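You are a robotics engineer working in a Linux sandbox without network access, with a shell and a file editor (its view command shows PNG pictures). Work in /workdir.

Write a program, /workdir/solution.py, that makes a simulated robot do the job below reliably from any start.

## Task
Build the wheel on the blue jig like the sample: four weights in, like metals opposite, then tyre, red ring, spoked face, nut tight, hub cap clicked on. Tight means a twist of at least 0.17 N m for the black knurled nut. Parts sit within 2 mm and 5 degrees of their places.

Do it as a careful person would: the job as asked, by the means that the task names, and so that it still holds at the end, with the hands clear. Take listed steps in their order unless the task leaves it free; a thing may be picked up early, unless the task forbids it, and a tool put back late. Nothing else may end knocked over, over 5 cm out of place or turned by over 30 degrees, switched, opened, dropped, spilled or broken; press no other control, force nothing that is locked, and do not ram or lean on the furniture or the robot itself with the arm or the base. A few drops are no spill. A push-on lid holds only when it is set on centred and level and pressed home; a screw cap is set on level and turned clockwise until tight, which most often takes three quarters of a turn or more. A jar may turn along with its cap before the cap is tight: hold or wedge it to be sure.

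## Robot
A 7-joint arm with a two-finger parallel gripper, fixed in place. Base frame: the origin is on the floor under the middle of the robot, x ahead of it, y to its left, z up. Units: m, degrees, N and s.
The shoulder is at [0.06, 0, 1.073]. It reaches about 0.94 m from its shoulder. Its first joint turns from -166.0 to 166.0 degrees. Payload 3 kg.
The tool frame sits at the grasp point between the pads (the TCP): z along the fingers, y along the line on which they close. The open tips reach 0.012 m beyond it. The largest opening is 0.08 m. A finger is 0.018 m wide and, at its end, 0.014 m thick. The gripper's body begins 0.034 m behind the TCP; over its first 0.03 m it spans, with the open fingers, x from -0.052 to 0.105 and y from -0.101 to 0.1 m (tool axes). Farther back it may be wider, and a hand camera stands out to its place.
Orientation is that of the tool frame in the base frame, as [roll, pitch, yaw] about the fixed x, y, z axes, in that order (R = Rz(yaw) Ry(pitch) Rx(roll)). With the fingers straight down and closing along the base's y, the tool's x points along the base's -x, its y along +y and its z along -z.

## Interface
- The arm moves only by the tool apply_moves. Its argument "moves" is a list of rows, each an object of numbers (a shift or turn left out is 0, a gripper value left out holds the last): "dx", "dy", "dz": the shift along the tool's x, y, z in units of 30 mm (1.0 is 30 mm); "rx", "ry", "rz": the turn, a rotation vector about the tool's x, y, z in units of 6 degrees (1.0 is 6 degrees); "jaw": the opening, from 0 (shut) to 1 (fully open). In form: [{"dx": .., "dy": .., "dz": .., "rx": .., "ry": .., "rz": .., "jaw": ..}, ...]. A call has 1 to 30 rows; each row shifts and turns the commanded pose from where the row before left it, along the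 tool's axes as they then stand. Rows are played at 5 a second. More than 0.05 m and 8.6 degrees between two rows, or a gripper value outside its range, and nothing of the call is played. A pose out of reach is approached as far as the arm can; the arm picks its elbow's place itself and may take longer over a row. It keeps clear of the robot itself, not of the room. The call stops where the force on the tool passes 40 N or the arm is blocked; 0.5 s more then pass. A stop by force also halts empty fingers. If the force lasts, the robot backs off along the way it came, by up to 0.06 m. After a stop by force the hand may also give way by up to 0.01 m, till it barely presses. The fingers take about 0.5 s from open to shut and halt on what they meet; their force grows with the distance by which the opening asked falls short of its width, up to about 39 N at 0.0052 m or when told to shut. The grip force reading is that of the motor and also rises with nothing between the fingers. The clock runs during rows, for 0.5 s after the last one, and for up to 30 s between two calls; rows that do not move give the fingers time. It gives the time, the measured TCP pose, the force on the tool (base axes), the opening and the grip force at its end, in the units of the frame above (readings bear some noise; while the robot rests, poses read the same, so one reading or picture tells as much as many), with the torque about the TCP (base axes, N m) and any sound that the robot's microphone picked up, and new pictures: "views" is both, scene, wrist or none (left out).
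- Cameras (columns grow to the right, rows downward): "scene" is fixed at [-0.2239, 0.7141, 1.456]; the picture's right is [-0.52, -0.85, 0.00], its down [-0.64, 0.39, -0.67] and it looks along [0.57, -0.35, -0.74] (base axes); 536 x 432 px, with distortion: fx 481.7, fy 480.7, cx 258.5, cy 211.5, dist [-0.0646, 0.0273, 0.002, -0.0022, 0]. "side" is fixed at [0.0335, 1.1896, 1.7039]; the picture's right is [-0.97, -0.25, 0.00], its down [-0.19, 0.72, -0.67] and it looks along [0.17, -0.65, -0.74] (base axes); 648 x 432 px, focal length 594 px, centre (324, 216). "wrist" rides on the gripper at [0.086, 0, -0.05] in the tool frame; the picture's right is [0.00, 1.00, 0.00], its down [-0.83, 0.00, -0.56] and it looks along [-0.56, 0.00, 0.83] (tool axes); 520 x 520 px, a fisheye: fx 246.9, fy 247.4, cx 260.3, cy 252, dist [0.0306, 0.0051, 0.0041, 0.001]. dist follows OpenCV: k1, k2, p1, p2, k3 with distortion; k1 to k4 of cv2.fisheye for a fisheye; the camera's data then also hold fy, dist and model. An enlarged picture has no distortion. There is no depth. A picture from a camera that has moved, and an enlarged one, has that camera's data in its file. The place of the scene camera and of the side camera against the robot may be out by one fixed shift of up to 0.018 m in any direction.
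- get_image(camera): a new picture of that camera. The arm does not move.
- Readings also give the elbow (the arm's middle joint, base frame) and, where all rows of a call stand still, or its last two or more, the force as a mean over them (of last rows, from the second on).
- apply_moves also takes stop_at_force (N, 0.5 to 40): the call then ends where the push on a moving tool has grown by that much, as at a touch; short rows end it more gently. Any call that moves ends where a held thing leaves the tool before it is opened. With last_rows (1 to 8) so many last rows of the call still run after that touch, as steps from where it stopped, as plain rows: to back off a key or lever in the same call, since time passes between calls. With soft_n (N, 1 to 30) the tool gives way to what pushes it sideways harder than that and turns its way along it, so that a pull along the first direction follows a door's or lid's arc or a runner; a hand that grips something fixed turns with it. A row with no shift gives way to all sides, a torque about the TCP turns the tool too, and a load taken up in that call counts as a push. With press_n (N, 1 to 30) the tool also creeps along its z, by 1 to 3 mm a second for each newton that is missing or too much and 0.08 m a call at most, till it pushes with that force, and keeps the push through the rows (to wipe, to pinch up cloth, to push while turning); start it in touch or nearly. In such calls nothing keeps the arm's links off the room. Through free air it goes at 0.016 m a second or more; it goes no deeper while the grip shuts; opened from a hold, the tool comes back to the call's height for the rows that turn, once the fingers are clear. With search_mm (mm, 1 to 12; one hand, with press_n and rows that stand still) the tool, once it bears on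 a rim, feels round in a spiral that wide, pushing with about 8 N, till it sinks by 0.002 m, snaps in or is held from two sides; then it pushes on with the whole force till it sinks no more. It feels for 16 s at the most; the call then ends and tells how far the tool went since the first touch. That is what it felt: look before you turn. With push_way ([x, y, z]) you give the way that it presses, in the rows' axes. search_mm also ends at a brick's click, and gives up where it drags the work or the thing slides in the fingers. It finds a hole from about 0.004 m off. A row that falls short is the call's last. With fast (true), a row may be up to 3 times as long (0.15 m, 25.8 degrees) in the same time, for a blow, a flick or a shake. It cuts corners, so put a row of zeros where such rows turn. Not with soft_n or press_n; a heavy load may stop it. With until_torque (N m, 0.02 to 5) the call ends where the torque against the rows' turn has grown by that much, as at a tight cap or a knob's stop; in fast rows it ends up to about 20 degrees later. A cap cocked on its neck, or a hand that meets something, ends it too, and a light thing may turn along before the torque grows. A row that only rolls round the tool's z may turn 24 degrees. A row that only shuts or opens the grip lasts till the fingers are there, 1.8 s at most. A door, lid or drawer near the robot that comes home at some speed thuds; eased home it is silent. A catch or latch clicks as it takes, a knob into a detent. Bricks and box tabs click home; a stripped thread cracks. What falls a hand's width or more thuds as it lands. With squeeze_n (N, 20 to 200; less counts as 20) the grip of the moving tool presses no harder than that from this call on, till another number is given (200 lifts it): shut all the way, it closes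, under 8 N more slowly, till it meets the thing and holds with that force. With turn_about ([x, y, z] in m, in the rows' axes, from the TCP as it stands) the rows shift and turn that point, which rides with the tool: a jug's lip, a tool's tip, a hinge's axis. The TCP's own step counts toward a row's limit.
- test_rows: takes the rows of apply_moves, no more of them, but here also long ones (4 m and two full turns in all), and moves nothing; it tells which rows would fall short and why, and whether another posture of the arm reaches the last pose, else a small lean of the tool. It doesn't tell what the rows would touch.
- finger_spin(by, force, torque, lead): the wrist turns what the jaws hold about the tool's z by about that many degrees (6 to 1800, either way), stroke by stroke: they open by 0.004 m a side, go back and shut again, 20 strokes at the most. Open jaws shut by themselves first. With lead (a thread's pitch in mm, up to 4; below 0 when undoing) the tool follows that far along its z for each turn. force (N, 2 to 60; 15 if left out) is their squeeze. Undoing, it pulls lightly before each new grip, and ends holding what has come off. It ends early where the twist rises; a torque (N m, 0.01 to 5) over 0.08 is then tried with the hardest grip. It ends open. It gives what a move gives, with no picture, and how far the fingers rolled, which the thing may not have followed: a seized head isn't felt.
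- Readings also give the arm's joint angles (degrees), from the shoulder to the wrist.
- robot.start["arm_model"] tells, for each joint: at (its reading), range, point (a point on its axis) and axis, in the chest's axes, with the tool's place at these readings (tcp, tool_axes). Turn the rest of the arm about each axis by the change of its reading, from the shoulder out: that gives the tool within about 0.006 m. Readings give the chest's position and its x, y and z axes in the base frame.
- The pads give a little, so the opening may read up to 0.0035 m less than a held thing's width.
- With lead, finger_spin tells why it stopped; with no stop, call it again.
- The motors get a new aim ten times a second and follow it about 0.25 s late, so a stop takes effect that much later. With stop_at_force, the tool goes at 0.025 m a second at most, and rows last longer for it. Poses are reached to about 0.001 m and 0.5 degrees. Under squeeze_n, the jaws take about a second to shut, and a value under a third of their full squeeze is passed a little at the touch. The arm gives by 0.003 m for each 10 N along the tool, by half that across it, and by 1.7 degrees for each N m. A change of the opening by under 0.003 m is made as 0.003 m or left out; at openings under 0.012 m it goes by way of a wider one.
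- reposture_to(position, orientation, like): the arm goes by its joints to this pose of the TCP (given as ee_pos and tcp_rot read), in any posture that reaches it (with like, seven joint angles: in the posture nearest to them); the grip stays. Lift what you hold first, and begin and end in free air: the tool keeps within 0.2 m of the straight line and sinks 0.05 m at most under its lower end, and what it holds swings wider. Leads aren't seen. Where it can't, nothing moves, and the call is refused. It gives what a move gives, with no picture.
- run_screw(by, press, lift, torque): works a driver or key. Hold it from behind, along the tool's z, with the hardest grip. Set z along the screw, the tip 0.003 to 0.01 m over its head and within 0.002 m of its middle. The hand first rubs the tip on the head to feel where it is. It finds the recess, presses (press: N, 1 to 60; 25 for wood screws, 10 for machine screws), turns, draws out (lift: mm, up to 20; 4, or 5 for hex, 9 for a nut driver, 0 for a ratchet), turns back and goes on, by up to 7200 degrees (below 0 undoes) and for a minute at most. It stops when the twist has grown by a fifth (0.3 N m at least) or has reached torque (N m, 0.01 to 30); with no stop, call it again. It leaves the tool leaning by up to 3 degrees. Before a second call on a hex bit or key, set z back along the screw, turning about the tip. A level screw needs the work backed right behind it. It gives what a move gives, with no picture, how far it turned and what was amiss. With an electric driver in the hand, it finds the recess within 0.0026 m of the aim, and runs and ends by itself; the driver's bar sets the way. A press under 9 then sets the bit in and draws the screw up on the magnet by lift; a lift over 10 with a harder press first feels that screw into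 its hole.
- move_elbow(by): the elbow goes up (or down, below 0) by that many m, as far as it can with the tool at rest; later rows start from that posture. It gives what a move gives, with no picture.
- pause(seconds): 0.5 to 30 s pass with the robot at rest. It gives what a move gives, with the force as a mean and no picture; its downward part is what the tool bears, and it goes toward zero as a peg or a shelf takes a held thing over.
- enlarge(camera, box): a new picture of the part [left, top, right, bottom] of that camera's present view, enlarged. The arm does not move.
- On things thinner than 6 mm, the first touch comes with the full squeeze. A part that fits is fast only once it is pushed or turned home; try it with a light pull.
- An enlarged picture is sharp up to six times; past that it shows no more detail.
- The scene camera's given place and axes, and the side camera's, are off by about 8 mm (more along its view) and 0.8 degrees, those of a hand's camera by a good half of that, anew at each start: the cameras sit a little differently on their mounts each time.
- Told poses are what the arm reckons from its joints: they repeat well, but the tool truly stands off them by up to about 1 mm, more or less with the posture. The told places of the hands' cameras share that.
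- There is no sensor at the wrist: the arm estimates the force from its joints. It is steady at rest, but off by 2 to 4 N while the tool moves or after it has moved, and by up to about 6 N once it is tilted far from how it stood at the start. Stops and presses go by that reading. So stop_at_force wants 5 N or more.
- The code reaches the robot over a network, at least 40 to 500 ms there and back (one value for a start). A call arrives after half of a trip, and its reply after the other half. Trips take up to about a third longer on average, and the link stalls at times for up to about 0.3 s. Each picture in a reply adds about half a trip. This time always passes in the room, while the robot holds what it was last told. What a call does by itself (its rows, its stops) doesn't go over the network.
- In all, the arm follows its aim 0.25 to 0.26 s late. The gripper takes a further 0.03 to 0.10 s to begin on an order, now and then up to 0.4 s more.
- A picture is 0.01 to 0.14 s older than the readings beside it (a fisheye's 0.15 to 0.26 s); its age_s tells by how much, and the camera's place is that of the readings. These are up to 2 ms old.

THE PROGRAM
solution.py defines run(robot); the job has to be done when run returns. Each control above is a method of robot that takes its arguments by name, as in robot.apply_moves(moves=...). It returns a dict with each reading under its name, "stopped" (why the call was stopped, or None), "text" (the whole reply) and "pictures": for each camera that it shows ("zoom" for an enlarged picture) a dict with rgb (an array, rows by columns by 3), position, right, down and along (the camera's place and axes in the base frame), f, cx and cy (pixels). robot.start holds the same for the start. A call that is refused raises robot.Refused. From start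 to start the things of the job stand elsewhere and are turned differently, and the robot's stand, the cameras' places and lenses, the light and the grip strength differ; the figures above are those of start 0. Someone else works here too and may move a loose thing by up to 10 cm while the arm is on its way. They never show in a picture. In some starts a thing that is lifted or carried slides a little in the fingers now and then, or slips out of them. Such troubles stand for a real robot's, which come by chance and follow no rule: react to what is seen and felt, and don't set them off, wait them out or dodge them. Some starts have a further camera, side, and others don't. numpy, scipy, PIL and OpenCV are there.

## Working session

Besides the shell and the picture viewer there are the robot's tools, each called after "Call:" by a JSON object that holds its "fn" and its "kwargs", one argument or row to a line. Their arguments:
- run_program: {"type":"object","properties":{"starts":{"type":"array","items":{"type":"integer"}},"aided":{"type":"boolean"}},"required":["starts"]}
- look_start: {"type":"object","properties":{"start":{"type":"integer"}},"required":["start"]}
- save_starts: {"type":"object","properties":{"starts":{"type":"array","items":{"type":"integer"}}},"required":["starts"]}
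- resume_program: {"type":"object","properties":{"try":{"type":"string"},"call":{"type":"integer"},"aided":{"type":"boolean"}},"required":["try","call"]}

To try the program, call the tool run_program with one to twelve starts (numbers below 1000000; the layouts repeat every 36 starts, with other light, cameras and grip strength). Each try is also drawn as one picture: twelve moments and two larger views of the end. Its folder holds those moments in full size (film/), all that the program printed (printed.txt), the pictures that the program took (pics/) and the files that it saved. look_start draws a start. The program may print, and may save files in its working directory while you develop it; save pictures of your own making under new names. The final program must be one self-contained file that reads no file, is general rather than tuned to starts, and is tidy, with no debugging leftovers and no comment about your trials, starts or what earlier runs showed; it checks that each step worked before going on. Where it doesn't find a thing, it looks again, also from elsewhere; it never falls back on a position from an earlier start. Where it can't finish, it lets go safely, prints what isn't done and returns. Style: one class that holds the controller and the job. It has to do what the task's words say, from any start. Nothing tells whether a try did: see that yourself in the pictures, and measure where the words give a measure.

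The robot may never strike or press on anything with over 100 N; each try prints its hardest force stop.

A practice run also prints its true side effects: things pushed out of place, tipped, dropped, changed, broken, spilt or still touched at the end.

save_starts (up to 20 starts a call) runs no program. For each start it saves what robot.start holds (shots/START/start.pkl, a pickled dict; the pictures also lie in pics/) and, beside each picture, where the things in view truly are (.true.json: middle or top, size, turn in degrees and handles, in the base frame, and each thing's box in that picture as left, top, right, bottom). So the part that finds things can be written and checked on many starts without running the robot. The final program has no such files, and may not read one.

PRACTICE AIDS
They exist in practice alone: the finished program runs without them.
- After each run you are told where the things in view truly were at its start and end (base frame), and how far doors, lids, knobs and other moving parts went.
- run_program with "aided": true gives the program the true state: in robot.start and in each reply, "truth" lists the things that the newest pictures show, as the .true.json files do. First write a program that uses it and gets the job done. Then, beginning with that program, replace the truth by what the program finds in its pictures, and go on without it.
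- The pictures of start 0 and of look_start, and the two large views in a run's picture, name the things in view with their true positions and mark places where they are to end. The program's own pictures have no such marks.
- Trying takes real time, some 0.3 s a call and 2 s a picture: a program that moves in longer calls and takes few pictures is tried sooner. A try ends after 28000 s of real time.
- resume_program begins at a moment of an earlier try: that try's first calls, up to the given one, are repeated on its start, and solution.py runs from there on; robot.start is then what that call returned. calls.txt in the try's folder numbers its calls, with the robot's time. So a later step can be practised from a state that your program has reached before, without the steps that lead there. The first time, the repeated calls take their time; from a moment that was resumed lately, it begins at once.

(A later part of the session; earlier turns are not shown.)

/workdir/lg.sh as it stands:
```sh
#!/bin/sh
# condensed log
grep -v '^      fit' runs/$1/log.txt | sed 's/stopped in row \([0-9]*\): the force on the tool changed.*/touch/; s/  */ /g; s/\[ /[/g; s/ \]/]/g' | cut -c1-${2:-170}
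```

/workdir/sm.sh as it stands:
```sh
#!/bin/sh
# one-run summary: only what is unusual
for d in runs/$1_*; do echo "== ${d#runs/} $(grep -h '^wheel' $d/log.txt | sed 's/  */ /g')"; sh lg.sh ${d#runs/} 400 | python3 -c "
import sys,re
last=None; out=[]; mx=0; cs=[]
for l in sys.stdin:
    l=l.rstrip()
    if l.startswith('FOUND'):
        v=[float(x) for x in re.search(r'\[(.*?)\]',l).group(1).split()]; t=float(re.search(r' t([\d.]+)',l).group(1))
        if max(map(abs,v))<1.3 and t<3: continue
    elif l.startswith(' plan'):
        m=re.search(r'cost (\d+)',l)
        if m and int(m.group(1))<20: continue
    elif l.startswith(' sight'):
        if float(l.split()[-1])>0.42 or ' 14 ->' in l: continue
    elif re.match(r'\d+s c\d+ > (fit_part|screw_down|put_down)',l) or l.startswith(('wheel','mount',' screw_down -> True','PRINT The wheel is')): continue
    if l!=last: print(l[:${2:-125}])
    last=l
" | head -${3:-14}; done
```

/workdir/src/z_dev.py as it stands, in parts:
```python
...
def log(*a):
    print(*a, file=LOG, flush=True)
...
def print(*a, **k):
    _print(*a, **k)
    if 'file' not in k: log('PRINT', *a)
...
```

Call:
{"fn": "run_program", "kwargs": {
  "starts": [121,144,145,146,147,148,151,123],
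  "aided": true
}}

```text
start 121: the program ran to its end; ended at 420 s after 313 calls; force stops 0; side effects: none; picture: runs/034_start121/film.png
truly, at the start (base frame, m): brass wheel weight middle [0.107, 0.75, 0.763], turned 153.0 degrees; brass wheel weight middle [0.015, 0.625, 0.763], turned 6.0 degrees; steel wheel weight middle [0.056, 0.649, 0.763], turned 100.0 degrees; steel wheel weight middle [-0.004, 0.662, 0.763], turned -63.0 degrees; knobbly crawler tyre middle [0.163, 0.626, 0.768], turned 59.0 degrees; red bead ring middle [0.029, 0.789, 0.754], turned 179.0 degrees; spoked wheel face middle [0.149, 0.785, 0.754], turned -40.0 degrees; black knurled nut middle [0.106, 0.543, 0.757], turned -135.0 degrees; yellow hub cap middle [0.396, 0.563, 0.755], turned -32.0 degrees
truly, at the end (base frame, m): brass wheel weight middle [0.305, 0.573, 0.794], turned 88.0 degrees; brass wheel weight middle [0.282, 0.595, 0.794], turned -69.0 degrees; steel wheel weight middle [0.305, 0.595, 0.794], turned 115.0 degrees; steel wheel weight middle [0.282, 0.573, 0.794], turned -58.0 degrees; knobbly crawler tyre middle [0.294, 0.584, 0.794], turned 40.0 degrees; red bead ring middle [0.294, 0.583, 0.812], turned 153.0 degrees; spoked wheel face middle [0.294, 0.584, 0.816], turned -137.0 degrees; black knurled nut middle [0.293, 0.584, 0.827], turned 127.0 degrees; yellow hub cap middle [0.293, 0.584, 0.836], turned -160.0 degrees; grey rim barrel middle [0.293, 0.584, 0.799], turned -45.0 degrees; sample sign middle [0.378, 0.435, 0.763], turned -45.0 degrees; finished sample wheel middle [0.445, 0.502, 0.788], turned -45.0 degrees; wooden weight block middle [0.222, 0.708, 0.756], turned -45.0 degrees; parts scale tare button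 middle [0.522, 0.586, 0.769], slid to -0.0 (shut 0.0, open 0.002); steel parts dish middle [0.328, 0.781, 0.771], turned -45.0 degrees; parts scale middle [0.544, 0.686, 0.759], turned -45.0 degrees
truly, parts that move: parts scale tare button slides from 0 (shut) to 2 (open) mm: -0 at the start, -0 to -0 on the way, -0 at the end; bath start key slides from 0 (shut) to 2 (open) mm: -0 at the start, -0 to -0 on the way, -0 at the end; bath timer dial turns from -60 (shut) to 60 (open) degrees: -0 at the start, -0 to -0 on the way, -0 at the end
Trying again: the hand met something beside the spoked face
The wheel is built.

start 144: the program ran to its end; ended at 250 s after 210 calls; force stops 0; side effects: none; picture: runs/034_start144/film.png
truly, at the start (base frame, m): brass wheel weight middle [0.173, 0.458, 0.763], turned -21.0 degrees; brass wheel weight middle [0.138, 0.459, 0.763], turned -23.0 degrees; steel wheel weight middle [0.09, 0.588, 0.763], turned 64.0 degrees; steel wheel weight middle [0.076, 0.662, 0.763], turned -133.0 degrees; knobbly crawler tyre middle [0.269, 0.558, 0.768], turned 152.0 degrees; red bead ring middle [0.124, 0.526, 0.754], turned 13.0 degrees; spoked wheel face middle [0.149, 0.605, 0.754], turned 4.0 degrees; black knurled nut middle [0.396, 0.509, 0.757], turned 124.0 degrees; yellow hub cap middle [0.43, 0.441, 0.755], turned -138.0 degrees; wooden weight block middle [0.257, 0.658, 0.756], turned 0.0 degrees; fresh cell middle [0.098, 0.75, 0.759], turned 0.0 degrees; fresh cell middle [0.079, 0.75, 0.759], turned 0.0 degrees; fresh cell middle [0.06, 0.75, 0.759], turned 0.0 degrees; cell tray middle [0.07, 0.75, 0.759], turned 0.0 degrees; fresh cell middle [0.041, 0.75, 0.759], turned 0.0 degrees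; grey rim barrel middle [0.395, 0.62, 0.799], turned 0.0 degrees
truly, at the end (base frame, m): brass wheel weight middle [0.411, 0.62, 0.794], turned -36.0 degrees; brass wheel weight middle [0.379, 0.62, 0.794], turned -42.0 degrees; steel wheel weight middle [0.395, 0.636, 0.794], turned -54.0 degrees; steel wheel weight middle [0.395, 0.604, 0.794], turned 93.0 degrees; knobbly crawler tyre middle [0.395, 0.62, 0.794], turned 142.0 degrees; red bead ring middle [0.395, 0.62, 0.812], turned -12.0 degrees; spoked wheel face middle [0.149, 0.605, 0.754], turned 4.0 degrees; black knurled nut middle [0.396, 0.509, 0.757], turned 124.0 degrees; yellow hub cap middle [0.43, 0.441, 0.755], turned -138.0 degrees; grey rim barrel middle [0.395, 0.62, 0.799], turned -1.0 degrees; wooden weight block middle [0.257, 0.658, 0.756], turned 0.0 degrees; sample sign middle [0.56, 0.575, 0.763], turned 0.0 degrees; finished sample wheel middle [0.56, 0.67, 0.788], turned 0.0 degrees; steel parts dish middle [0.28, 0.785, 0.771], turned 0.0 degrees; parts scale tare button middle [0.555, 0.784, 0.769], slid to -0.0 (shut 0.0, open 0.002); fresh cell middle [0.098, 0.75, 0.759], turned 0.0 degrees
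truly, parts that move: top amber parts case right latch turns from 0 (shut) to 90 (open) degrees: -0 at the start, -0 to -0 on the way, -0 at the end; middle amber parts case right latch turns from 0 (shut) to 90 (open) degrees: -0 at the start, -0 to -0 on the way, -0 at the end; parts scale tare button slides from 0 (shut) to 2 (open) mm: -0 at the start, -0 to -0 on the way, -0 at the end
Trying again: the red ring doesn't sit in its place
Trying again: the hand can't get at the red ring
Trying again: the hand can't get at the red ring
Trying again: the hand can't get at the red ring
Trying again: the hand can't get at the red ring
Giving up: the hand can't get at the red ring
Not done: red ring, spoked face, nut, hub cap

start 145: the program ran to its end; ended at 437 s after 302 calls; force stops 0; side effects: none; picture: runs/034_start145/film.png
truly, at the start (base frame, m): brass wheel weight middle [0.227, 0.646, 0.763], turned 71.0 degrees; brass wheel weight middle [0.299, 0.497, 0.763], turned -95.0 degrees; steel wheel weight middle [0.225, 0.506, 0.763], turned 137.0 degrees; steel wheel weight middle [0.245, 0.738, 0.763], turned -11.0 degrees; knobbly crawler tyre middle [0.385, 0.615, 0.768], turned -80.0 degrees; red bead ring middle [0.216, 0.569, 0.754], turned -8.0 degrees; spoked wheel face middle [0.178, 0.675, 0.754], turned -1.0 degrees; black knurled nut middle [0.359, 0.506, 0.757], turned -37.0 degrees; yellow hub cap middle [0.514, 0.504, 0.755], turned -160.0 degrees
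truly, at the end (base frame, m): brass wheel weight middle [0.511, 0.669, 0.794], turned 49.0 degrees; brass wheel weight middle [0.479, 0.671, 0.794], turned -101.0 degrees; steel wheel weight middle [0.494, 0.655, 0.794], turned 40.0 degrees; steel wheel weight middle [0.495, 0.686, 0.794], turned -108.0 degrees; knobbly crawler tyre middle [0.495, 0.67, 0.794], turned -85.0 degrees; red bead ring middle [0.494, 0.67, 0.812], turned -25.0 degrees; spoked wheel face middle [0.495, 0.67, 0.816], turned -24.0 degrees; black knurled nut middle [0.495, 0.67, 0.827], turned -126.0 degrees; yellow hub cap middle [0.495, 0.67, 0.836], turned -179.0 degrees; grey rim barrel middle [0.495, 0.67, 0.799], turned -2.0 degrees; wooden weight block middle [0.357, 0.708, 0.756], turned 0.0 degrees; sample sign middle [0.66, 0.625, 0.763], turned 0.0 degrees; finished sample wheel middle [0.66, 0.72, 0.788], turned 0.0 degrees; steel parts dish middle [0.38, 0.835, 0.771], turned 0.0 degrees; parts scale tare button middle [0.655, 0.834, 0.769], slid to -0.0 (shut 0.0, open 0.002); parts scale middle [0.6, 0.92, 0.759], turned 0.0 degrees
truly, parts that move: brake knob turns from -120 (shut) to 120 (open) degrees: -0 at the start, -0 to -0 on the way, -0 at the end; parts scale tare button slides from 0 (shut) to 2 (open) mm: -0 at the start, -0 to -0 on the way, -0 at the end
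The wheel is built.

start 146: the program ran to its end; ended at 417 s after 300 calls; force stops 0; side effects: none; picture: runs/034_start146/film.png
truly, at the start (base frame, m): brass wheel weight middle [0.038, 0.423, 0.763], turned 107.0 degrees; brass wheel weight middle [0.202, 0.397, 0.763], turned -120.0 degrees; steel wheel weight middle [0.021, 0.467, 0.763], turned 118.0 degrees; steel wheel weight middle [0.174, 0.435, 0.763], turned 39.0 degrees; knobbly crawler tyre middle [0.226, 0.511, 0.768], turned -89.0 degrees; red bead ring middle [0.118, 0.426, 0.754], turned 8.0 degrees; spoked wheel face middle [0.127, 0.546, 0.754], turned -107.0 degrees; black knurled nut middle [0.309, 0.446, 0.757], turned -159.0 degrees; yellow hub cap middle [0.384, 0.413, 0.755], turned 64.0 degrees; fresh cell middle [-0.009, 0.7, 0.759], turned 0.0 degrees; fresh cell middle [0.011, 0.7, 0.759], turned 0.0 degrees; fresh cell middle [0.029, 0.7, 0.759], turned 0.0 degrees; cell tray middle [0.02, 0.7, 0.759], turned 0.0 degrees; fresh cell middle [0.048, 0.7, 0.759], turned 0.0 degrees; wooden weight block middle [0.207, 0.608, 0.756], turned 0.0 degrees
truly, at the end (base frame, m): brass wheel weight middle [0.329, 0.57, 0.794], turned 69.0 degrees; brass wheel weight middle [0.36, 0.57, 0.794], turned -119.0 degrees; steel wheel weight middle [0.345, 0.554, 0.794], turned 0.0 degrees; steel wheel weight middle [0.345, 0.586, 0.794], turned -67.0 degrees; knobbly crawler tyre middle [0.344, 0.57, 0.794], turned -95.0 degrees; red bead ring middle [0.344, 0.57, 0.812], turned -13.0 degrees; spoked wheel face middle [0.344, 0.57, 0.816], turned -128.0 degrees; black knurled nut middle [0.345, 0.57, 0.827], turned 101.0 degrees; yellow hub cap middle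 [0.345, 0.57, 0.836], turned 75.0 degrees; grey rim barrel middle [0.345, 0.57, 0.799], turned 0.0 degrees; wooden weight block middle [0.207, 0.608, 0.756], turned 0.0 degrees; sample sign middle [0.51, 0.525, 0.763], turned 0.0 degrees; finished sample wheel middle [0.51, 0.62, 0.788], turned 0.0 degrees; steel parts dish middle [0.23, 0.735, 0.771], turned 0.0 degrees; parts scale tare button middle [0.505, 0.734, 0.769], slid to -0.0 (shut 0.0, open 0.002); parts scale middle [0.45, 0.82, 0.759], turned 0.0 degrees
truly, parts that move: top amber parts case right latch turns from 0 (shut) to 90 (open) degrees: -0 at the start, -0 to -0 on the way, -0 at the end; middle amber parts case right latch turns from 0 (shut) to 90 (open) degrees: -0 at the start, -0 to -0 on the way, -0 at the end; parts scale tare button slides from 0 (shut) to 2 (open) mm: -0 at the start, -0 to -0 on the way, -0 at the end
The wheel is built.

start 147: the program ran to its end; ended at 530 s after 323 calls; force stops 0; side effects: none; picture: runs/034_start147/film.png
truly, at the start (base frame, m): brass wheel weight middle [0.213, 0.805, 0.763], turned 95.0 degrees; brass wheel weight middle [0.174, 0.676, 0.763], turned 172.0 degrees; steel wheel weight middle [0.312, 0.485, 0.763], turned 60.0 degrees; steel wheel weight middle [0.146, 0.583, 0.763], turned 63.0 degrees; knobbly crawler tyre middle [0.325, 0.584, 0.768], turned -4.0 degrees; red bead ring middle [0.218, 0.549, 0.754], turned 19.0 degrees; spoked wheel face middle [0.076, 0.602, 0.754], turned 109.0 degrees; black knurled nut middle [0.233, 0.624, 0.757], turned 157.0 degrees; yellow hub cap middle [0.61, 0.543, 0.755], turned 55.0 degrees; grey rim barrel middle [0.445, 0.67, 0.799], turned 0.0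 degrees; wooden weight block middle [0.307, 0.708, 0.756], turned 0.0 degrees
truly, at the end (base frame, m): brass wheel weight middle [0.461, 0.67, 0.794], turned 51.0 degrees; brass wheel weight middle [0.429, 0.67, 0.794], turned 153.0 degrees; steel wheel weight middle [0.445, 0.686, 0.794], turned -36.0 degrees; steel wheel weight middle [0.445, 0.655, 0.794], turned -41.0 degrees; knobbly crawler tyre middle [0.444, 0.67, 0.794], turned -8.0 degrees; red bead ring middle [0.444, 0.67, 0.812], turned 2.0 degrees; spoked wheel face middle [0.444, 0.67, 0.816], turned 77.0 degrees; black knurled nut middle [0.445, 0.67, 0.827], turned 84.0 degrees; yellow hub cap middle [0.445, 0.67, 0.836], turned 69.0 degrees; grey rim barrel middle [0.445, 0.67, 0.799], turned 0.0 degrees; wooden weight block middle [0.307, 0.708, 0.756], turned 0.0 degrees; sample sign middle [0.61, 0.625, 0.763], turned 0.0 degrees; finished sample wheel middle [0.61, 0.72, 0.788], turned 0.0 degrees; steel parts dish middle [0.33, 0.835, 0.771], turned 0.0 degrees; parts scale tare button middle [0.605, 0.834, 0.769], slid to -0.0 (shut 0.0, open 0.002); parts scale middle [0.55, 0.92, 0.759], turned 0.0 degrees
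truly, parts that move: brake knob turns from -120 (shut) to 120 (open) degrees: -0 at the start, -0 to -0 on the way, -0 at the end; throttle rate knob turns from -120 (shut) to 120 (open) degrees: -0 at the start, -0 to -0 on the way, -0 at the end; parts scale tare button slides from 0 (shut) to 2 (open) mm: -0 at the start, -0 to -0 on the way, -0 at the end
Trying again: the tyre slipped out of the fingers
The wheel is built.

start 148: the program ran to its end; ended at 516 s after 302 calls; force stops 0; side effects: none; picture: runs/034_start148/film.png
truly, at the start (base frame, m): brass wheel weight middle [0.075, 0.557, 0.763], turned 88.0 degrees; brass wheel weight middle [0.074, 0.677, 0.763], turned 148.0 degrees; steel wheel weight middle [0.09, 0.636, 0.763], turned -91.0 degrees; steel wheel weight middle [0.162, 0.665, 0.763], turned -160.0 degrees; knobbly crawler tyre middle [0.282, 0.552, 0.768], turned -35.0 degrees; red bead ring middle [0.111, 0.495, 0.754], turned -74.0 degrees; spoked wheel face middle [0.163, 0.608, 0.754], turned 0.0 degrees; black knurled nut middle [0.392, 0.463, 0.757], turned -76.0 degrees; yellow hub cap middle [0.393, 0.724, 0.755], turned -176.0 degrees; grey rim barrel middle [0.395, 0.62, 0.799], turned 0.0 degrees; sample sign middle [0.56, 0.575, 0.763], turned 0.0 degrees; wooden weight block middle [0.257, 0.658, 0.756], turned 0.0 degrees; finished sample wheel middle [0.56, 0.67, 0.788], turned 0.0 degrees
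truly, at the end (base frame, m): brass wheel weight middle [0.411, 0.619, 0.794], turned 62.0 degrees; brass wheel weight middle [0.38, 0.621, 0.794], turned 105.0 degrees; steel wheel weight middle [0.395, 0.605, 0.794], turned 140.0 degrees; steel wheel weight middle [0.396, 0.636, 0.794], turned 95.0 degrees; knobbly crawler tyre middle [0.396, 0.62, 0.794], turned -41.0 degrees; red bead ring middle [0.396, 0.62, 0.812], turned -100.0 degrees; spoked wheel face middle [0.396, 0.62, 0.816], turned -18.0 degrees; black knurled nut middle [0.395, 0.62, 0.827], turned -128.0 degrees; yellow hub cap middle [0.395, 0.62, 0.836], turned -117.0 degrees; grey rim barrel middle [0.395, 0.62, 0.799], turned -1.0 degrees; wooden weight block middle [0.257, 0.658, 0.756], turned 0.0 degrees; sample sign middle [0.56, 0.575, 0.763], turned 0.0 degrees; finished sample wheel middle [0.56, 0.67, 0.788], turned 0.0 degrees; steel parts dish middle [0.28, 0.785, 0.771], turned 0.0 degrees; parts scale tare button middle [0.555, 0.784, 0.769], slid to -0.0 (shut 0.0, open 0.002); parts scale middle [0.5, 0.87, 0.759], turned 0.0 degrees
truly, parts that move: brake knob turns from -120 (shut) to 120 (open) degrees: -0 at the start, -0 to -0 on the way, -0 at the end; top amber parts case right latch turns from 0 (shut) to 90 (open) degrees: -0 at the start, -0 to -0 on the way, -0 at the end; middle amber parts case right latch turns from 0 (shut) to 90 (open) degrees: -0 at the start, -0 to -0 on the way, -0 at the end; parts scale tare button slides from 0 (shut) to 2 (open) mm: -0 at the start, -0 to -0 on the way, -0 at the end
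The wheel is built.

start 151: the program ran to its end; ended at 446 s after 332 calls; force stops 0; side effects: none; picture: runs/034_start151/film.png
truly, at the start (base frame, m): brass wheel weight middle [0.262, 0.622, 0.763], turned -35.0 degrees; brass wheel weight middle [0.309, 0.514, 0.763], turned -66.0 degrees; steel wheel weight middle [0.153, 0.599, 0.763], turned -16.0 degrees; steel wheel weight middle [0.284, 0.711, 0.763], turned 2.0 degrees; knobbly crawler tyre middle [0.387, 0.562, 0.768], turned -7.0 degrees; red bead ring middle [0.232, 0.528, 0.754], turned 97.0 degrees; spoked wheel face middle [0.219, 0.688, 0.754], turned -47.0 degrees; black knurled nut middle [0.346, 0.659, 0.757], turned 2.0 degrees; yellow hub cap middle [0.408, 0.66, 0.755], turned 84.0 degrees
truly, at the end (base frame, m): brass wheel weight middle [0.511, 0.671, 0.794], turned -46.0 degrees; brass wheel weight middle [0.479, 0.67, 0.794], turned -65.0 degrees; steel wheel weight middle [0.495, 0.654, 0.794], turned -123.0 degrees; steel wheel weight middle [0.495, 0.686, 0.794], turned -95.0 degrees; knobbly crawler tyre middle [0.495, 0.67, 0.794], turned -17.0 degrees; red bead ring middle [0.495, 0.67, 0.812], turned 12.0 degrees; spoked wheel face middle [0.495, 0.67, 0.816], turned -79.0 degrees; black knurled nut middle [0.495, 0.67, 0.827], turned -70.0 degrees; yellow hub cap middle [0.495, 0.67, 0.836], turned 118.0 degrees; grey rim barrel middle [0.495, 0.67, 0.799], turned 0.0 degrees; wooden weight block middle [0.357, 0.708, 0.756], turned 0.0 degrees; sample sign middle [0.66, 0.625, 0.763], turned 0.0 degrees; finished sample wheel middle [0.66, 0.72, 0.788], turned 0.0 degrees; steel parts dish middle [0.38, 0.835, 0.771], turned 0.0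 degrees; parts scale tare button middle [0.655, 0.834, 0.769], slid to -0.0 (shut 0.0, open 0.002); parts scale middle [0.6, 0.92, 0.759], turned 0.0 degrees
truly, parts that move: brake knob turns from -120 (shut) to 120 (open) degrees: -0 at the start, -0 to -0 on the way, -0 at the end; throttle rate knob turns from -120 (shut) to 120 (open) degrees: -0 at the start, -0 to -0 on the way, -0 at the end; steering rate knob turns from -120 (shut) to 120 (open) degrees: -0 at the start, -0 to -0 on the way, -0 at the end; parts scale tare button slides from 0 (shut) to 2 (open) mm: -0 at the start, -0 to -0 on the way, -0 at the end
Trying again: the tyre slipped out of the fingers
Trying again: the spoked face slipped out of the fingers
The wheel is built.

start 123: the program ran to its end; ended at 742 s after 400 calls; force stops 0; side effects: none; picture: runs/034_start123/film.png
truly, at the start (base frame, m): brass wheel weight middle [0.146, 0.585, 0.763], turned 89.0 degrees; brass wheel weight middle [0.138, 0.677, 0.763], turned -11.0 degrees; steel wheel weight middle [0.266, 0.507, 0.763], turned 3.0 degrees; steel wheel weight middle [0.309, 0.503, 0.763], turned 68.0 degrees; knobbly crawler tyre middle [0.303, 0.608, 0.768], turned 179.0 degrees; red bead ring middle [0.096, 0.532, 0.754], turned -96.0 degrees; spoked wheel face middle [0.213, 0.658, 0.754], turned 0.0 degrees; black knurled nut middle [0.22, 0.53, 0.757], turned 21.0 degrees; yellow hub cap middle [0.528, 0.587, 0.755], turned 25.0 degrees
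truly, at the end (base frame, m): brass wheel weight middle [0.429, 0.671, 0.794], turned 68.0 degrees; brass wheel weight middle [0.461, 0.67, 0.794], turned -35.0 degrees; steel wheel weight middle [0.445, 0.654, 0.794], turned -96.0 degrees; steel wheel weight middle [0.445, 0.686, 0.794], turned 101.0 degrees; knobbly crawler tyre middle [0.445, 0.67, 0.794], turned 164.0 degrees; red bead ring middle [0.445, 0.67, 0.812], turned -127.0 degrees; spoked wheel face middle [0.445, 0.67, 0.816], turned -22.0 degrees; black knurled nut middle [0.445, 0.67, 0.827], turned -48.0 degrees; yellow hub cap middle [0.445, 0.67, 0.836], turned 33.0 degrees; grey rim barrel middle [0.445, 0.67, 0.799], turned 0.0 degrees; wooden weight block middle [0.307, 0.708, 0.756], turned 0.0 degrees; sample sign middle [0.61, 0.625, 0.763], turned 0.0 degrees; finished sample wheel middle [0.61, 0.72, 0.788], turned 0.0 degrees; steel parts dish middle [0.33, 0.835, 0.771], turned 0.0 degrees; parts scale tare button middle [0.605, 0.834, 0.769], slid to -0.0 (shut 0.0, open 0.002); parts scale middle [0.55, 0.92, 0.759], turned 0.0 degrees
truly, parts that move: brake knob turns from -120 (shut) to 120 (open) degrees: -0 at the start, -0 to -0 on the way, -0 at the end; parts scale tare button slides from 0 (shut) to 2 (open) mm: -0 at the start, -0 to -0 on the way, -0 at the end
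Trying again: the steel weight doesn't sit in its place
The wheel is built.
```

```bash
cd /workdir; sh sm.sh 034 150 16
```

```text
== 034_start121 wheel [293.9 583.5 766.1] 0.629 -45
 GRIP moved True [3.1 1.2 0.2] 0.5 f46
 GRIP moved True [0.4 -0.2 -3.] 0.1 f52
 c202 {} at [149. 786.1 775.3] F [0.1, -0.6, 1.7] T [-0.05, 0.06, 0.07] w 0.0589 0.4 touch
 c203 {'stop_at_force': 10} at [149. 785.9 775.6] F [0.4, -0.4, 1.4] T [-0.08, 0.15, -0.03] w 0.059 0.1 touch
PRINT Trying again: the hand met something beside the spoked face
243s c205 > search
FOUND face [-145.4 201.9 -61.8] t0.0 f59 TRUE [-145.3 201.7 -12.1] t0 err [-0. 0.2 0.5]
stroke 36 lean 0 swings 372 92
twists -2 1 0 0 19 -5 -8 24 36 37 34 26 32 28 4 n 15
 c305 {'stop_at_force': 25} at [292.8 583.7 847.] F [-1.5, -1.7, 4.1] T [-0.27, 0.13, 0.17] w 0.0187 37.9 touch
== 034_start123 wheel [446.2 670. 765.9] 0.773 0
 GRIP moved True [-4.2 -0.2 -1.7] 1.8 f38
 c136 {} at [446.8 688.8 822.5] F [-2.0, -1.7, 1.0] T [0.13, -0.3, 0.27] w 0.0109 21.5 touch
 is_in True [0.4 1.2 4.5] 0.3
 changed [8. 44. 8.] 0.43
249s c147 > search
FOUND steel [2.5 35.8 -24.9] t90.0 f58 TRUE [4. 63.9 -9.9] t90 err [1.2 0.5 0.]
PRINT Trying again: the steel weight doesn't sit in its place
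294s c167 > set_aside steel
 plan steel -> cost 69 w 12 held 11.4 lean -26>-26 roll 0 sw 196>300 tilt 90>90
 c177 {} at [365.9 520.2 765.4] F [-1.1, -1.9, 1.0] T [0.09, -0.32, -0.12] w 0.0107 22.3 touch
317s c179 > search
FOUND steel [-95.6 -166.1 -24.9] t90.0 f81 TRUE [-83. -150.1 -9.9] t90 err [0.4 -0.1 0.]
367s c204 > set_aside steel
 plan steel -> cost 40 w 12 held 10.1 lean -31>51 roll 0 sw 300>297 tilt 90>8
 GRIP moved True [-2.9 -0.2 -1.5] 1.8 f85
 c227 {} at [446.1 687.9 822.5] F [-1.1, -1.2, -0.5] T [0.18, -0.24, 0.12] w 0.0109 22.5 touch
== 034_start144 wheel [395. 619.2 765.9] 0.704 0
 GRIP moved True [2.2 -0.1 0.3] 0.8 f46
PRINT Trying again: the red ring doesn't sit in its place
 plan ring -> None
239s c200 > set_aside ring
 plan ring -> None
PRINT Trying again: the hand can't get at the red ring
 plan ring -> None
241s c202 > set_aside ring
 plan ring -> None
PRINT Trying again: the hand can't get at the red ring
 plan ring -> None
243s c204 > set_aside ring
 plan ring -> None
PRINT Trying again: the hand can't get at the red ring
 plan ring -> None
245s c206 > set_aside ring
== 034_start145 wheel [495.4 670.6 766.1] 0.8 0
 GRIP moved True [-0.4 0.1 -3.7] 0.1 f42
 GRIP moved True [-1.1 0.3 -3.] 1.7 f51
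 is_in True [-1.1 -0.1 -3.3] 1.8
stroke 36 lean 0 swings 375 95
twists -21 2 -4 4 -2 -7 8 8 9 31 39 6 2 12 2 n 15
 c294 {'stop_at_force': 25} at [495.1 670.3 846.6] F [-2.6, -7.6, 16.8] T [-0.17, 0.01, 0.27] w 0.019 24.5 ['heard: snap'] snap
== 034_start146 wheel [343.7 569.5 765.7] 0.636 0
 GRIP moved True [2.4 -0.9 -0.1] 0.3 f40
stroke 36 lean 0 swings 376 96
twists -6 -6 7 5 -7 -5 10 25 7 31 16 10 23 9 -1 n 15
 c292 {'stop_at_force': 25} at [343.7 570.6 847.1] F [-2.1, -8.6, 22.4] T [-0.04, -0.11, -0.08] w 0.0187 32.2 ['heard: snap'] snap
== 034_start147 wheel [445.3 670.6 765.9] 0.773 0
 GRIP moved True [-2.1 -0.1 -1.4] 2.0 f26
 is_in True [-2.5 -0.3 -1.4] 2.2
 c166 {} at [383.9 666.9 880.1] F [-0.2, -1.7, 0.3] T [0.28, -0.01, -0.17] w 0.0 20.7 stopped in row 4: the held thing left the tool; the commanded po
PRINT Trying again: the tyre slipped out of the fingers
 changed [-36. -26. 58.] 0.48
273s c177 > search
FOUND tyre [-94.8 -34.6 -26.] t0.0 f51 TRUE [-95.5 -35.2 2.] t0 err [0.7 0.6 0.]
 GRIP moved True [3.2 1.3 0.6] 1.1 f53
stroke 36 lean 0 swings 372 92
twists -1 -2 6 5 3 -4 10 16 27 13 23 16 2 10 2 n 15
 c315 {'stop_at_force': 25} at [445.1 670.1 847.] F [-2.6, -9.2, 20.7] T [0.02, -0.06, 0.12] w 0.0186 26.7 ['heard: snap'] snap
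== 034_start148 wheel [394.8 620.5 765.8] 0.705 0
 GRIP moved True [-2.5 0.8 -1.3] 1.3 f26
 is_in True [-2.5 0.4 -1.5] 1.1
 GRIP moved True [-3. 0.9 -1.3] 1.0 f30
 c109 {} at [378.9 619.4 822.2] F [-0.6, 0.5, -0.7] T [-0.1, -0.16, -0.07] w 0.0106 26.1 touch
 is_in False [-0.3 -0.3 5.2] 0.2
 c111 {'press_n': 8} at [377.2 620.8 808.] F [-0.3, 0.9, 0.6] T [-0.14, -0.2, 0.11] w 0.0106 26.4 stopped in row 10: it sank and bears again, or is he
 is_in True [-2.1 1.1 -9.] 0.1
stroke 36 lean 0 swings 370 90
twists -2 -9 3 2 -15 -5 4 13 17 18 9 8 6 7 2 n 15
 c294 {'stop_at_force': 25} at [394.5 619.9 847.5] F [-6.1, -6.7, 21.3] T [-0.25, 0.02, 0.09] w 0.0186 25.6 ['heard: snap'] snap
== 034_start151 wheel [494.7 670.9 765.9] 0.799 0
 GRIP moved True [-2.3 0.8 -1.5] 1.9 f28
 is_in True [-2.7 0.1 -0.8] 1.6
 c168 {} at [393. 534.8 839.8] F [-0.7, 0.3, -0.3] T [-0.06, -0.13, -0.07] w 0.0 17.6 stopped in row 1: the held thing left the tool; the commanded po
PRINT Trying again: the tyre slipped out of the fingers
213s c171 > search
FOUND tyre [-106.3 -134.8 -26.] t0.0 f49 TRUE [-105.7 -135.6 2.] t0 err [-0.6 0.8 0.]
 GRIP moved True [1.2 1.3 -0.5] 0.3 f51
FOUND tyre [0.1 1. -1.8] t0.1 f56 TRUE [0.3 0.4 28.] t0 err [-0.2 0.6 -1.8]
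 c222 {} at [224.4 683.2 810.2] F [0.1, 0.8, -0.1] T [-0.17, -0.05, 0.04] w 0.0 19.9 stopped in row 1: the held thing left the tool; the commanded pos
PRINT Trying again: the spoked face slipped out of the fingers
276s c225 > search
FOUND face [-276.5 18.3 -61.6] t0.0 f65 TRUE [-275.6 17.7 -11.9] t0 err [-0.9 0.6 0.5]
stroke 36 lean 0 swings 375 95
twists 0 3 -3 -2 4 1 5 23 6 12 26 19 9 4 3 n 15
 c324 {'stop_at_force': 25} at [493.8 670.7 847.6] F [-1.9, -8.1, 19.4] T [-0.23, 0.18, 0.14] w 0.0189 24.1 ['heard: snap'] snap
```

```bash
cd /workdir && python3 -c "
import cv2,numpy as np
L=[(123,38),(123,85),(147,26),(148,26),(148,30),(151,28),(146,26),(145,26)]
ims=[cv2.resize(cv2.imread(f'runs/034_start{s}/f{n:03d}.jpg'),(400,400),interpolation=cv2.INTER_AREA) for s,n in L]
cv2.imwrite('/tmp/m.png',np.vstack([np.hstack(ims[:4]),np.hstack(ims[4:])]))"; grep -B1 -A3 'fit 38 ' runs/034_start123/log.txt | cut -c1-140; grep -A6 'fit_part cap' runs/034_start121/log.txt | cut -c1-200; grep -c snap runs/02[6-9]*/log.txt runs/03[04]*/log.txt | grep ':0'
```

```text
   sight steel  8 -> [310.  502.7 750. ] t0 0.8379
      fit 38 q=0.53 n=111 d [-4.2 -0.2 -1.7] [0.2 1.8 0. ]
   GRIP moved True [-4.2 -0.2 -1.7] 1.8 f38
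      fit 39 q=0.68 n=843 d [-0.2  0.1  0.2] [-0. -0.  0.]
      c136 {} at [446.8 688.8 822.5] F [-2.0, -1.7, 1.0] T [0.13, -0.3, 0.27] w 0.0109 21.5 stopped in row 1: the force on the tool changed 
387s c291 > fit_part cap
   plan cap  -> cost 7 w 20 held 4.5 lean 0>0 roll 0 sw 79>301 tilt 0>0
      fit 74 q=0.88 n=163 d [-0.2 -0.3  0.1] [0.  0.2 0. ]
   sight cap  8 -> [395.9 562.6 750. ] t0 0.8801
      fit 75 q=0.63 n=131 d [ 1.5 -0.2  0. ] [ 0.  0. -0.]
      fit 76 q=0.45 n=704 d [-0.2  0.5 -0.2] [-0. -0.  0.]
      fit 77 q=0.62 n=138 d [ 0.2 -0.1  0.6] [ 0.2 -0.3 -0. ]
runs/026_start115/log.txt:0
runs/027_start116/log.txt:0
runs/027_start117/log.txt:0
runs/027_start118/log.txt:0
runs/028_start117/log.txt:0
runs/028_start118/log.txt:0
runs/028_start119/log.txt:0
runs/030_start121/log.txt:0
runs/034_start144/log.txt:0
```

View /tmp/m.png

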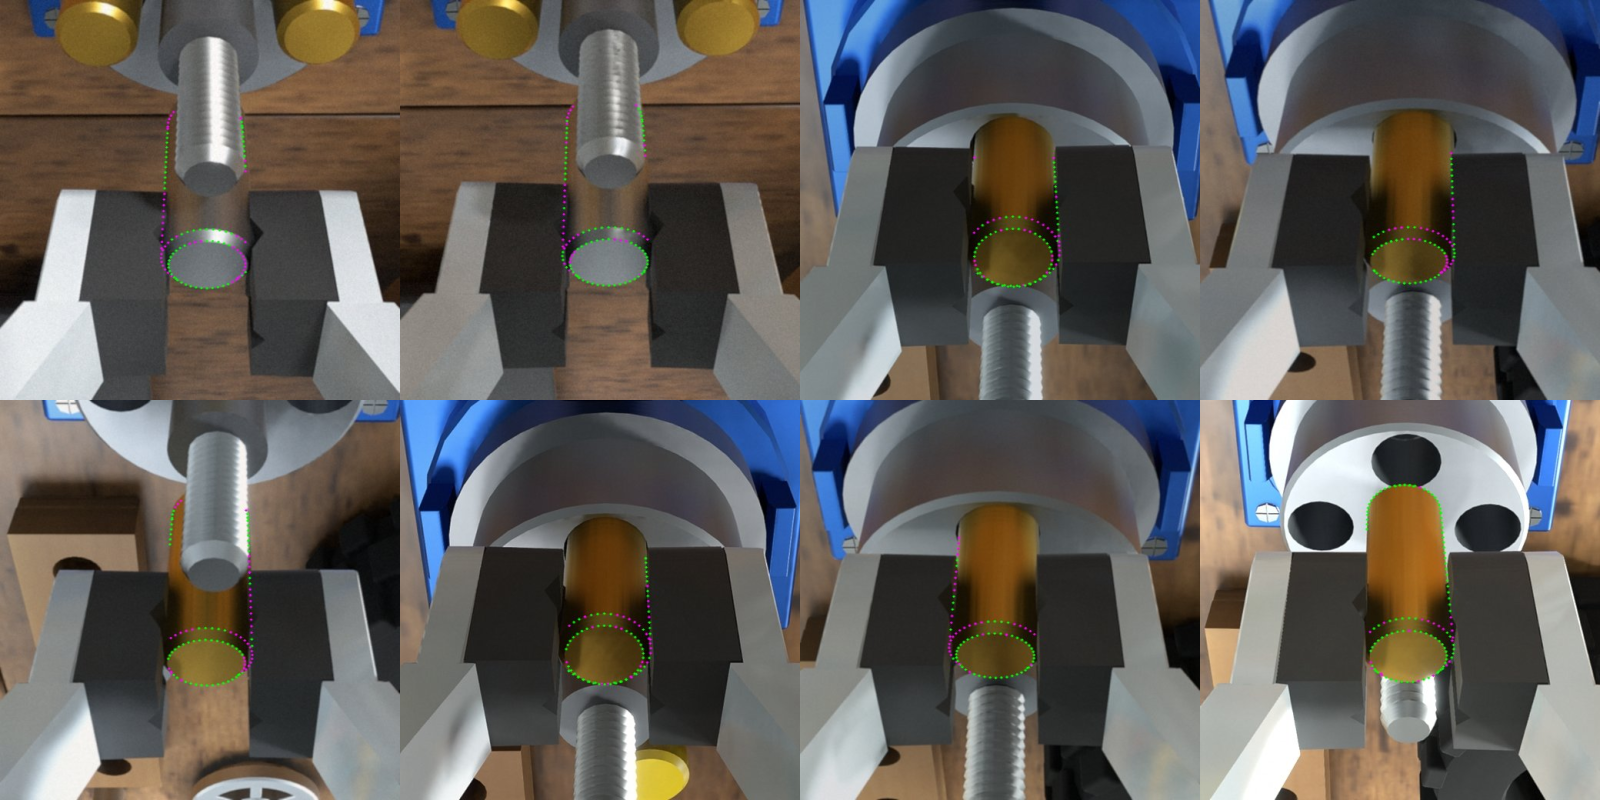

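```bash
cd /workdir && grep FOUND runs/034_start144/log.txt | tail -2; python3 - <<'E'
import glob,re,numpy as np,collections
D=collections.defaultdict(list)
for f in glob.glob('runs/02[6-9]*/log.txt')+glob.glob('runs/03[04]*/log.txt'):
    for l in open(f):
        m=re.match(r'FOUND (\w+) \[(.*?)\] t([\d.]+) f\d+ TRUE \[(.*?)\] t(\d+) err \[(.*?)\]',l)
        if m:
            v=np.array(m[2].split(),float); e=np.array(m[6].split(),float)
            if np.abs(v).max()<3.2 and int(m[5])<4: D[m[1]].append(np.r_[np.hypot(*v[:2]),v[2],float(m[3]),e[2]])
for k,v in D.items():
    v=np.array(v); print(k,len(v),'lat max %.1f'%v[:,0].max(),'z',np.percentile(v[:,1],[0,10,50,90,100]).round(1),'tilt max',v[:,2].max(),'zerr',np.percentile(v[:,3],[0,50,100]).round(1))
E
```

```text
FOUND tyre [-0.3  0.3 -0.3] t0.2 f51 TRUE [-0.1  1.1 27.9] t0 err [-0.1 -0.8 -0.2]
FOUND ring [-0.4 -0.3 -1.2] t0.2 f57 TRUE [-0.5  0.4 45.6] t0 err [ 0.1 -0.7 -0.6]
brass 47 lat max 1.3 z [-0.7 -0.4  0.1  0.6  1.9] tilt max 1.3 zerr [-1.  -0.1  2.3]
steel 42 lat max 1.4 z [-0.5 -0.3  0.1  0.6  1.2] tilt max 1.1 zerr [-0.7  0.   1.2]
tyre 20 lat max 1.1 z [-1.8 -0.5 -0.1  0.3  0.5] tilt max 0.5 zerr [-1.8 -0.2  0.8]
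ring 20 lat max 1.0 z [-1.2 -0.7 -0.   0.9  1.6] tilt max 2.3 zerr [-0.7  0.   1.3]
face 19 lat max 1.1 z [-0.1  0.1  0.4  0.9  1.4] tilt max 1.7 zerr [-0.3  0.4  1.3]
nut 19 lat max 1.0 z [-0.6 -0.4 -0.1  0.3  0.4] tilt max 0.6 zerr [-0.1  0.4  1. ]
cap 18 lat max 1.2 z [-0.7 -0.4 -0.2  0.2  0.8] tilt max 0.2 zerr [-0.6 -0.1  0.8]
```

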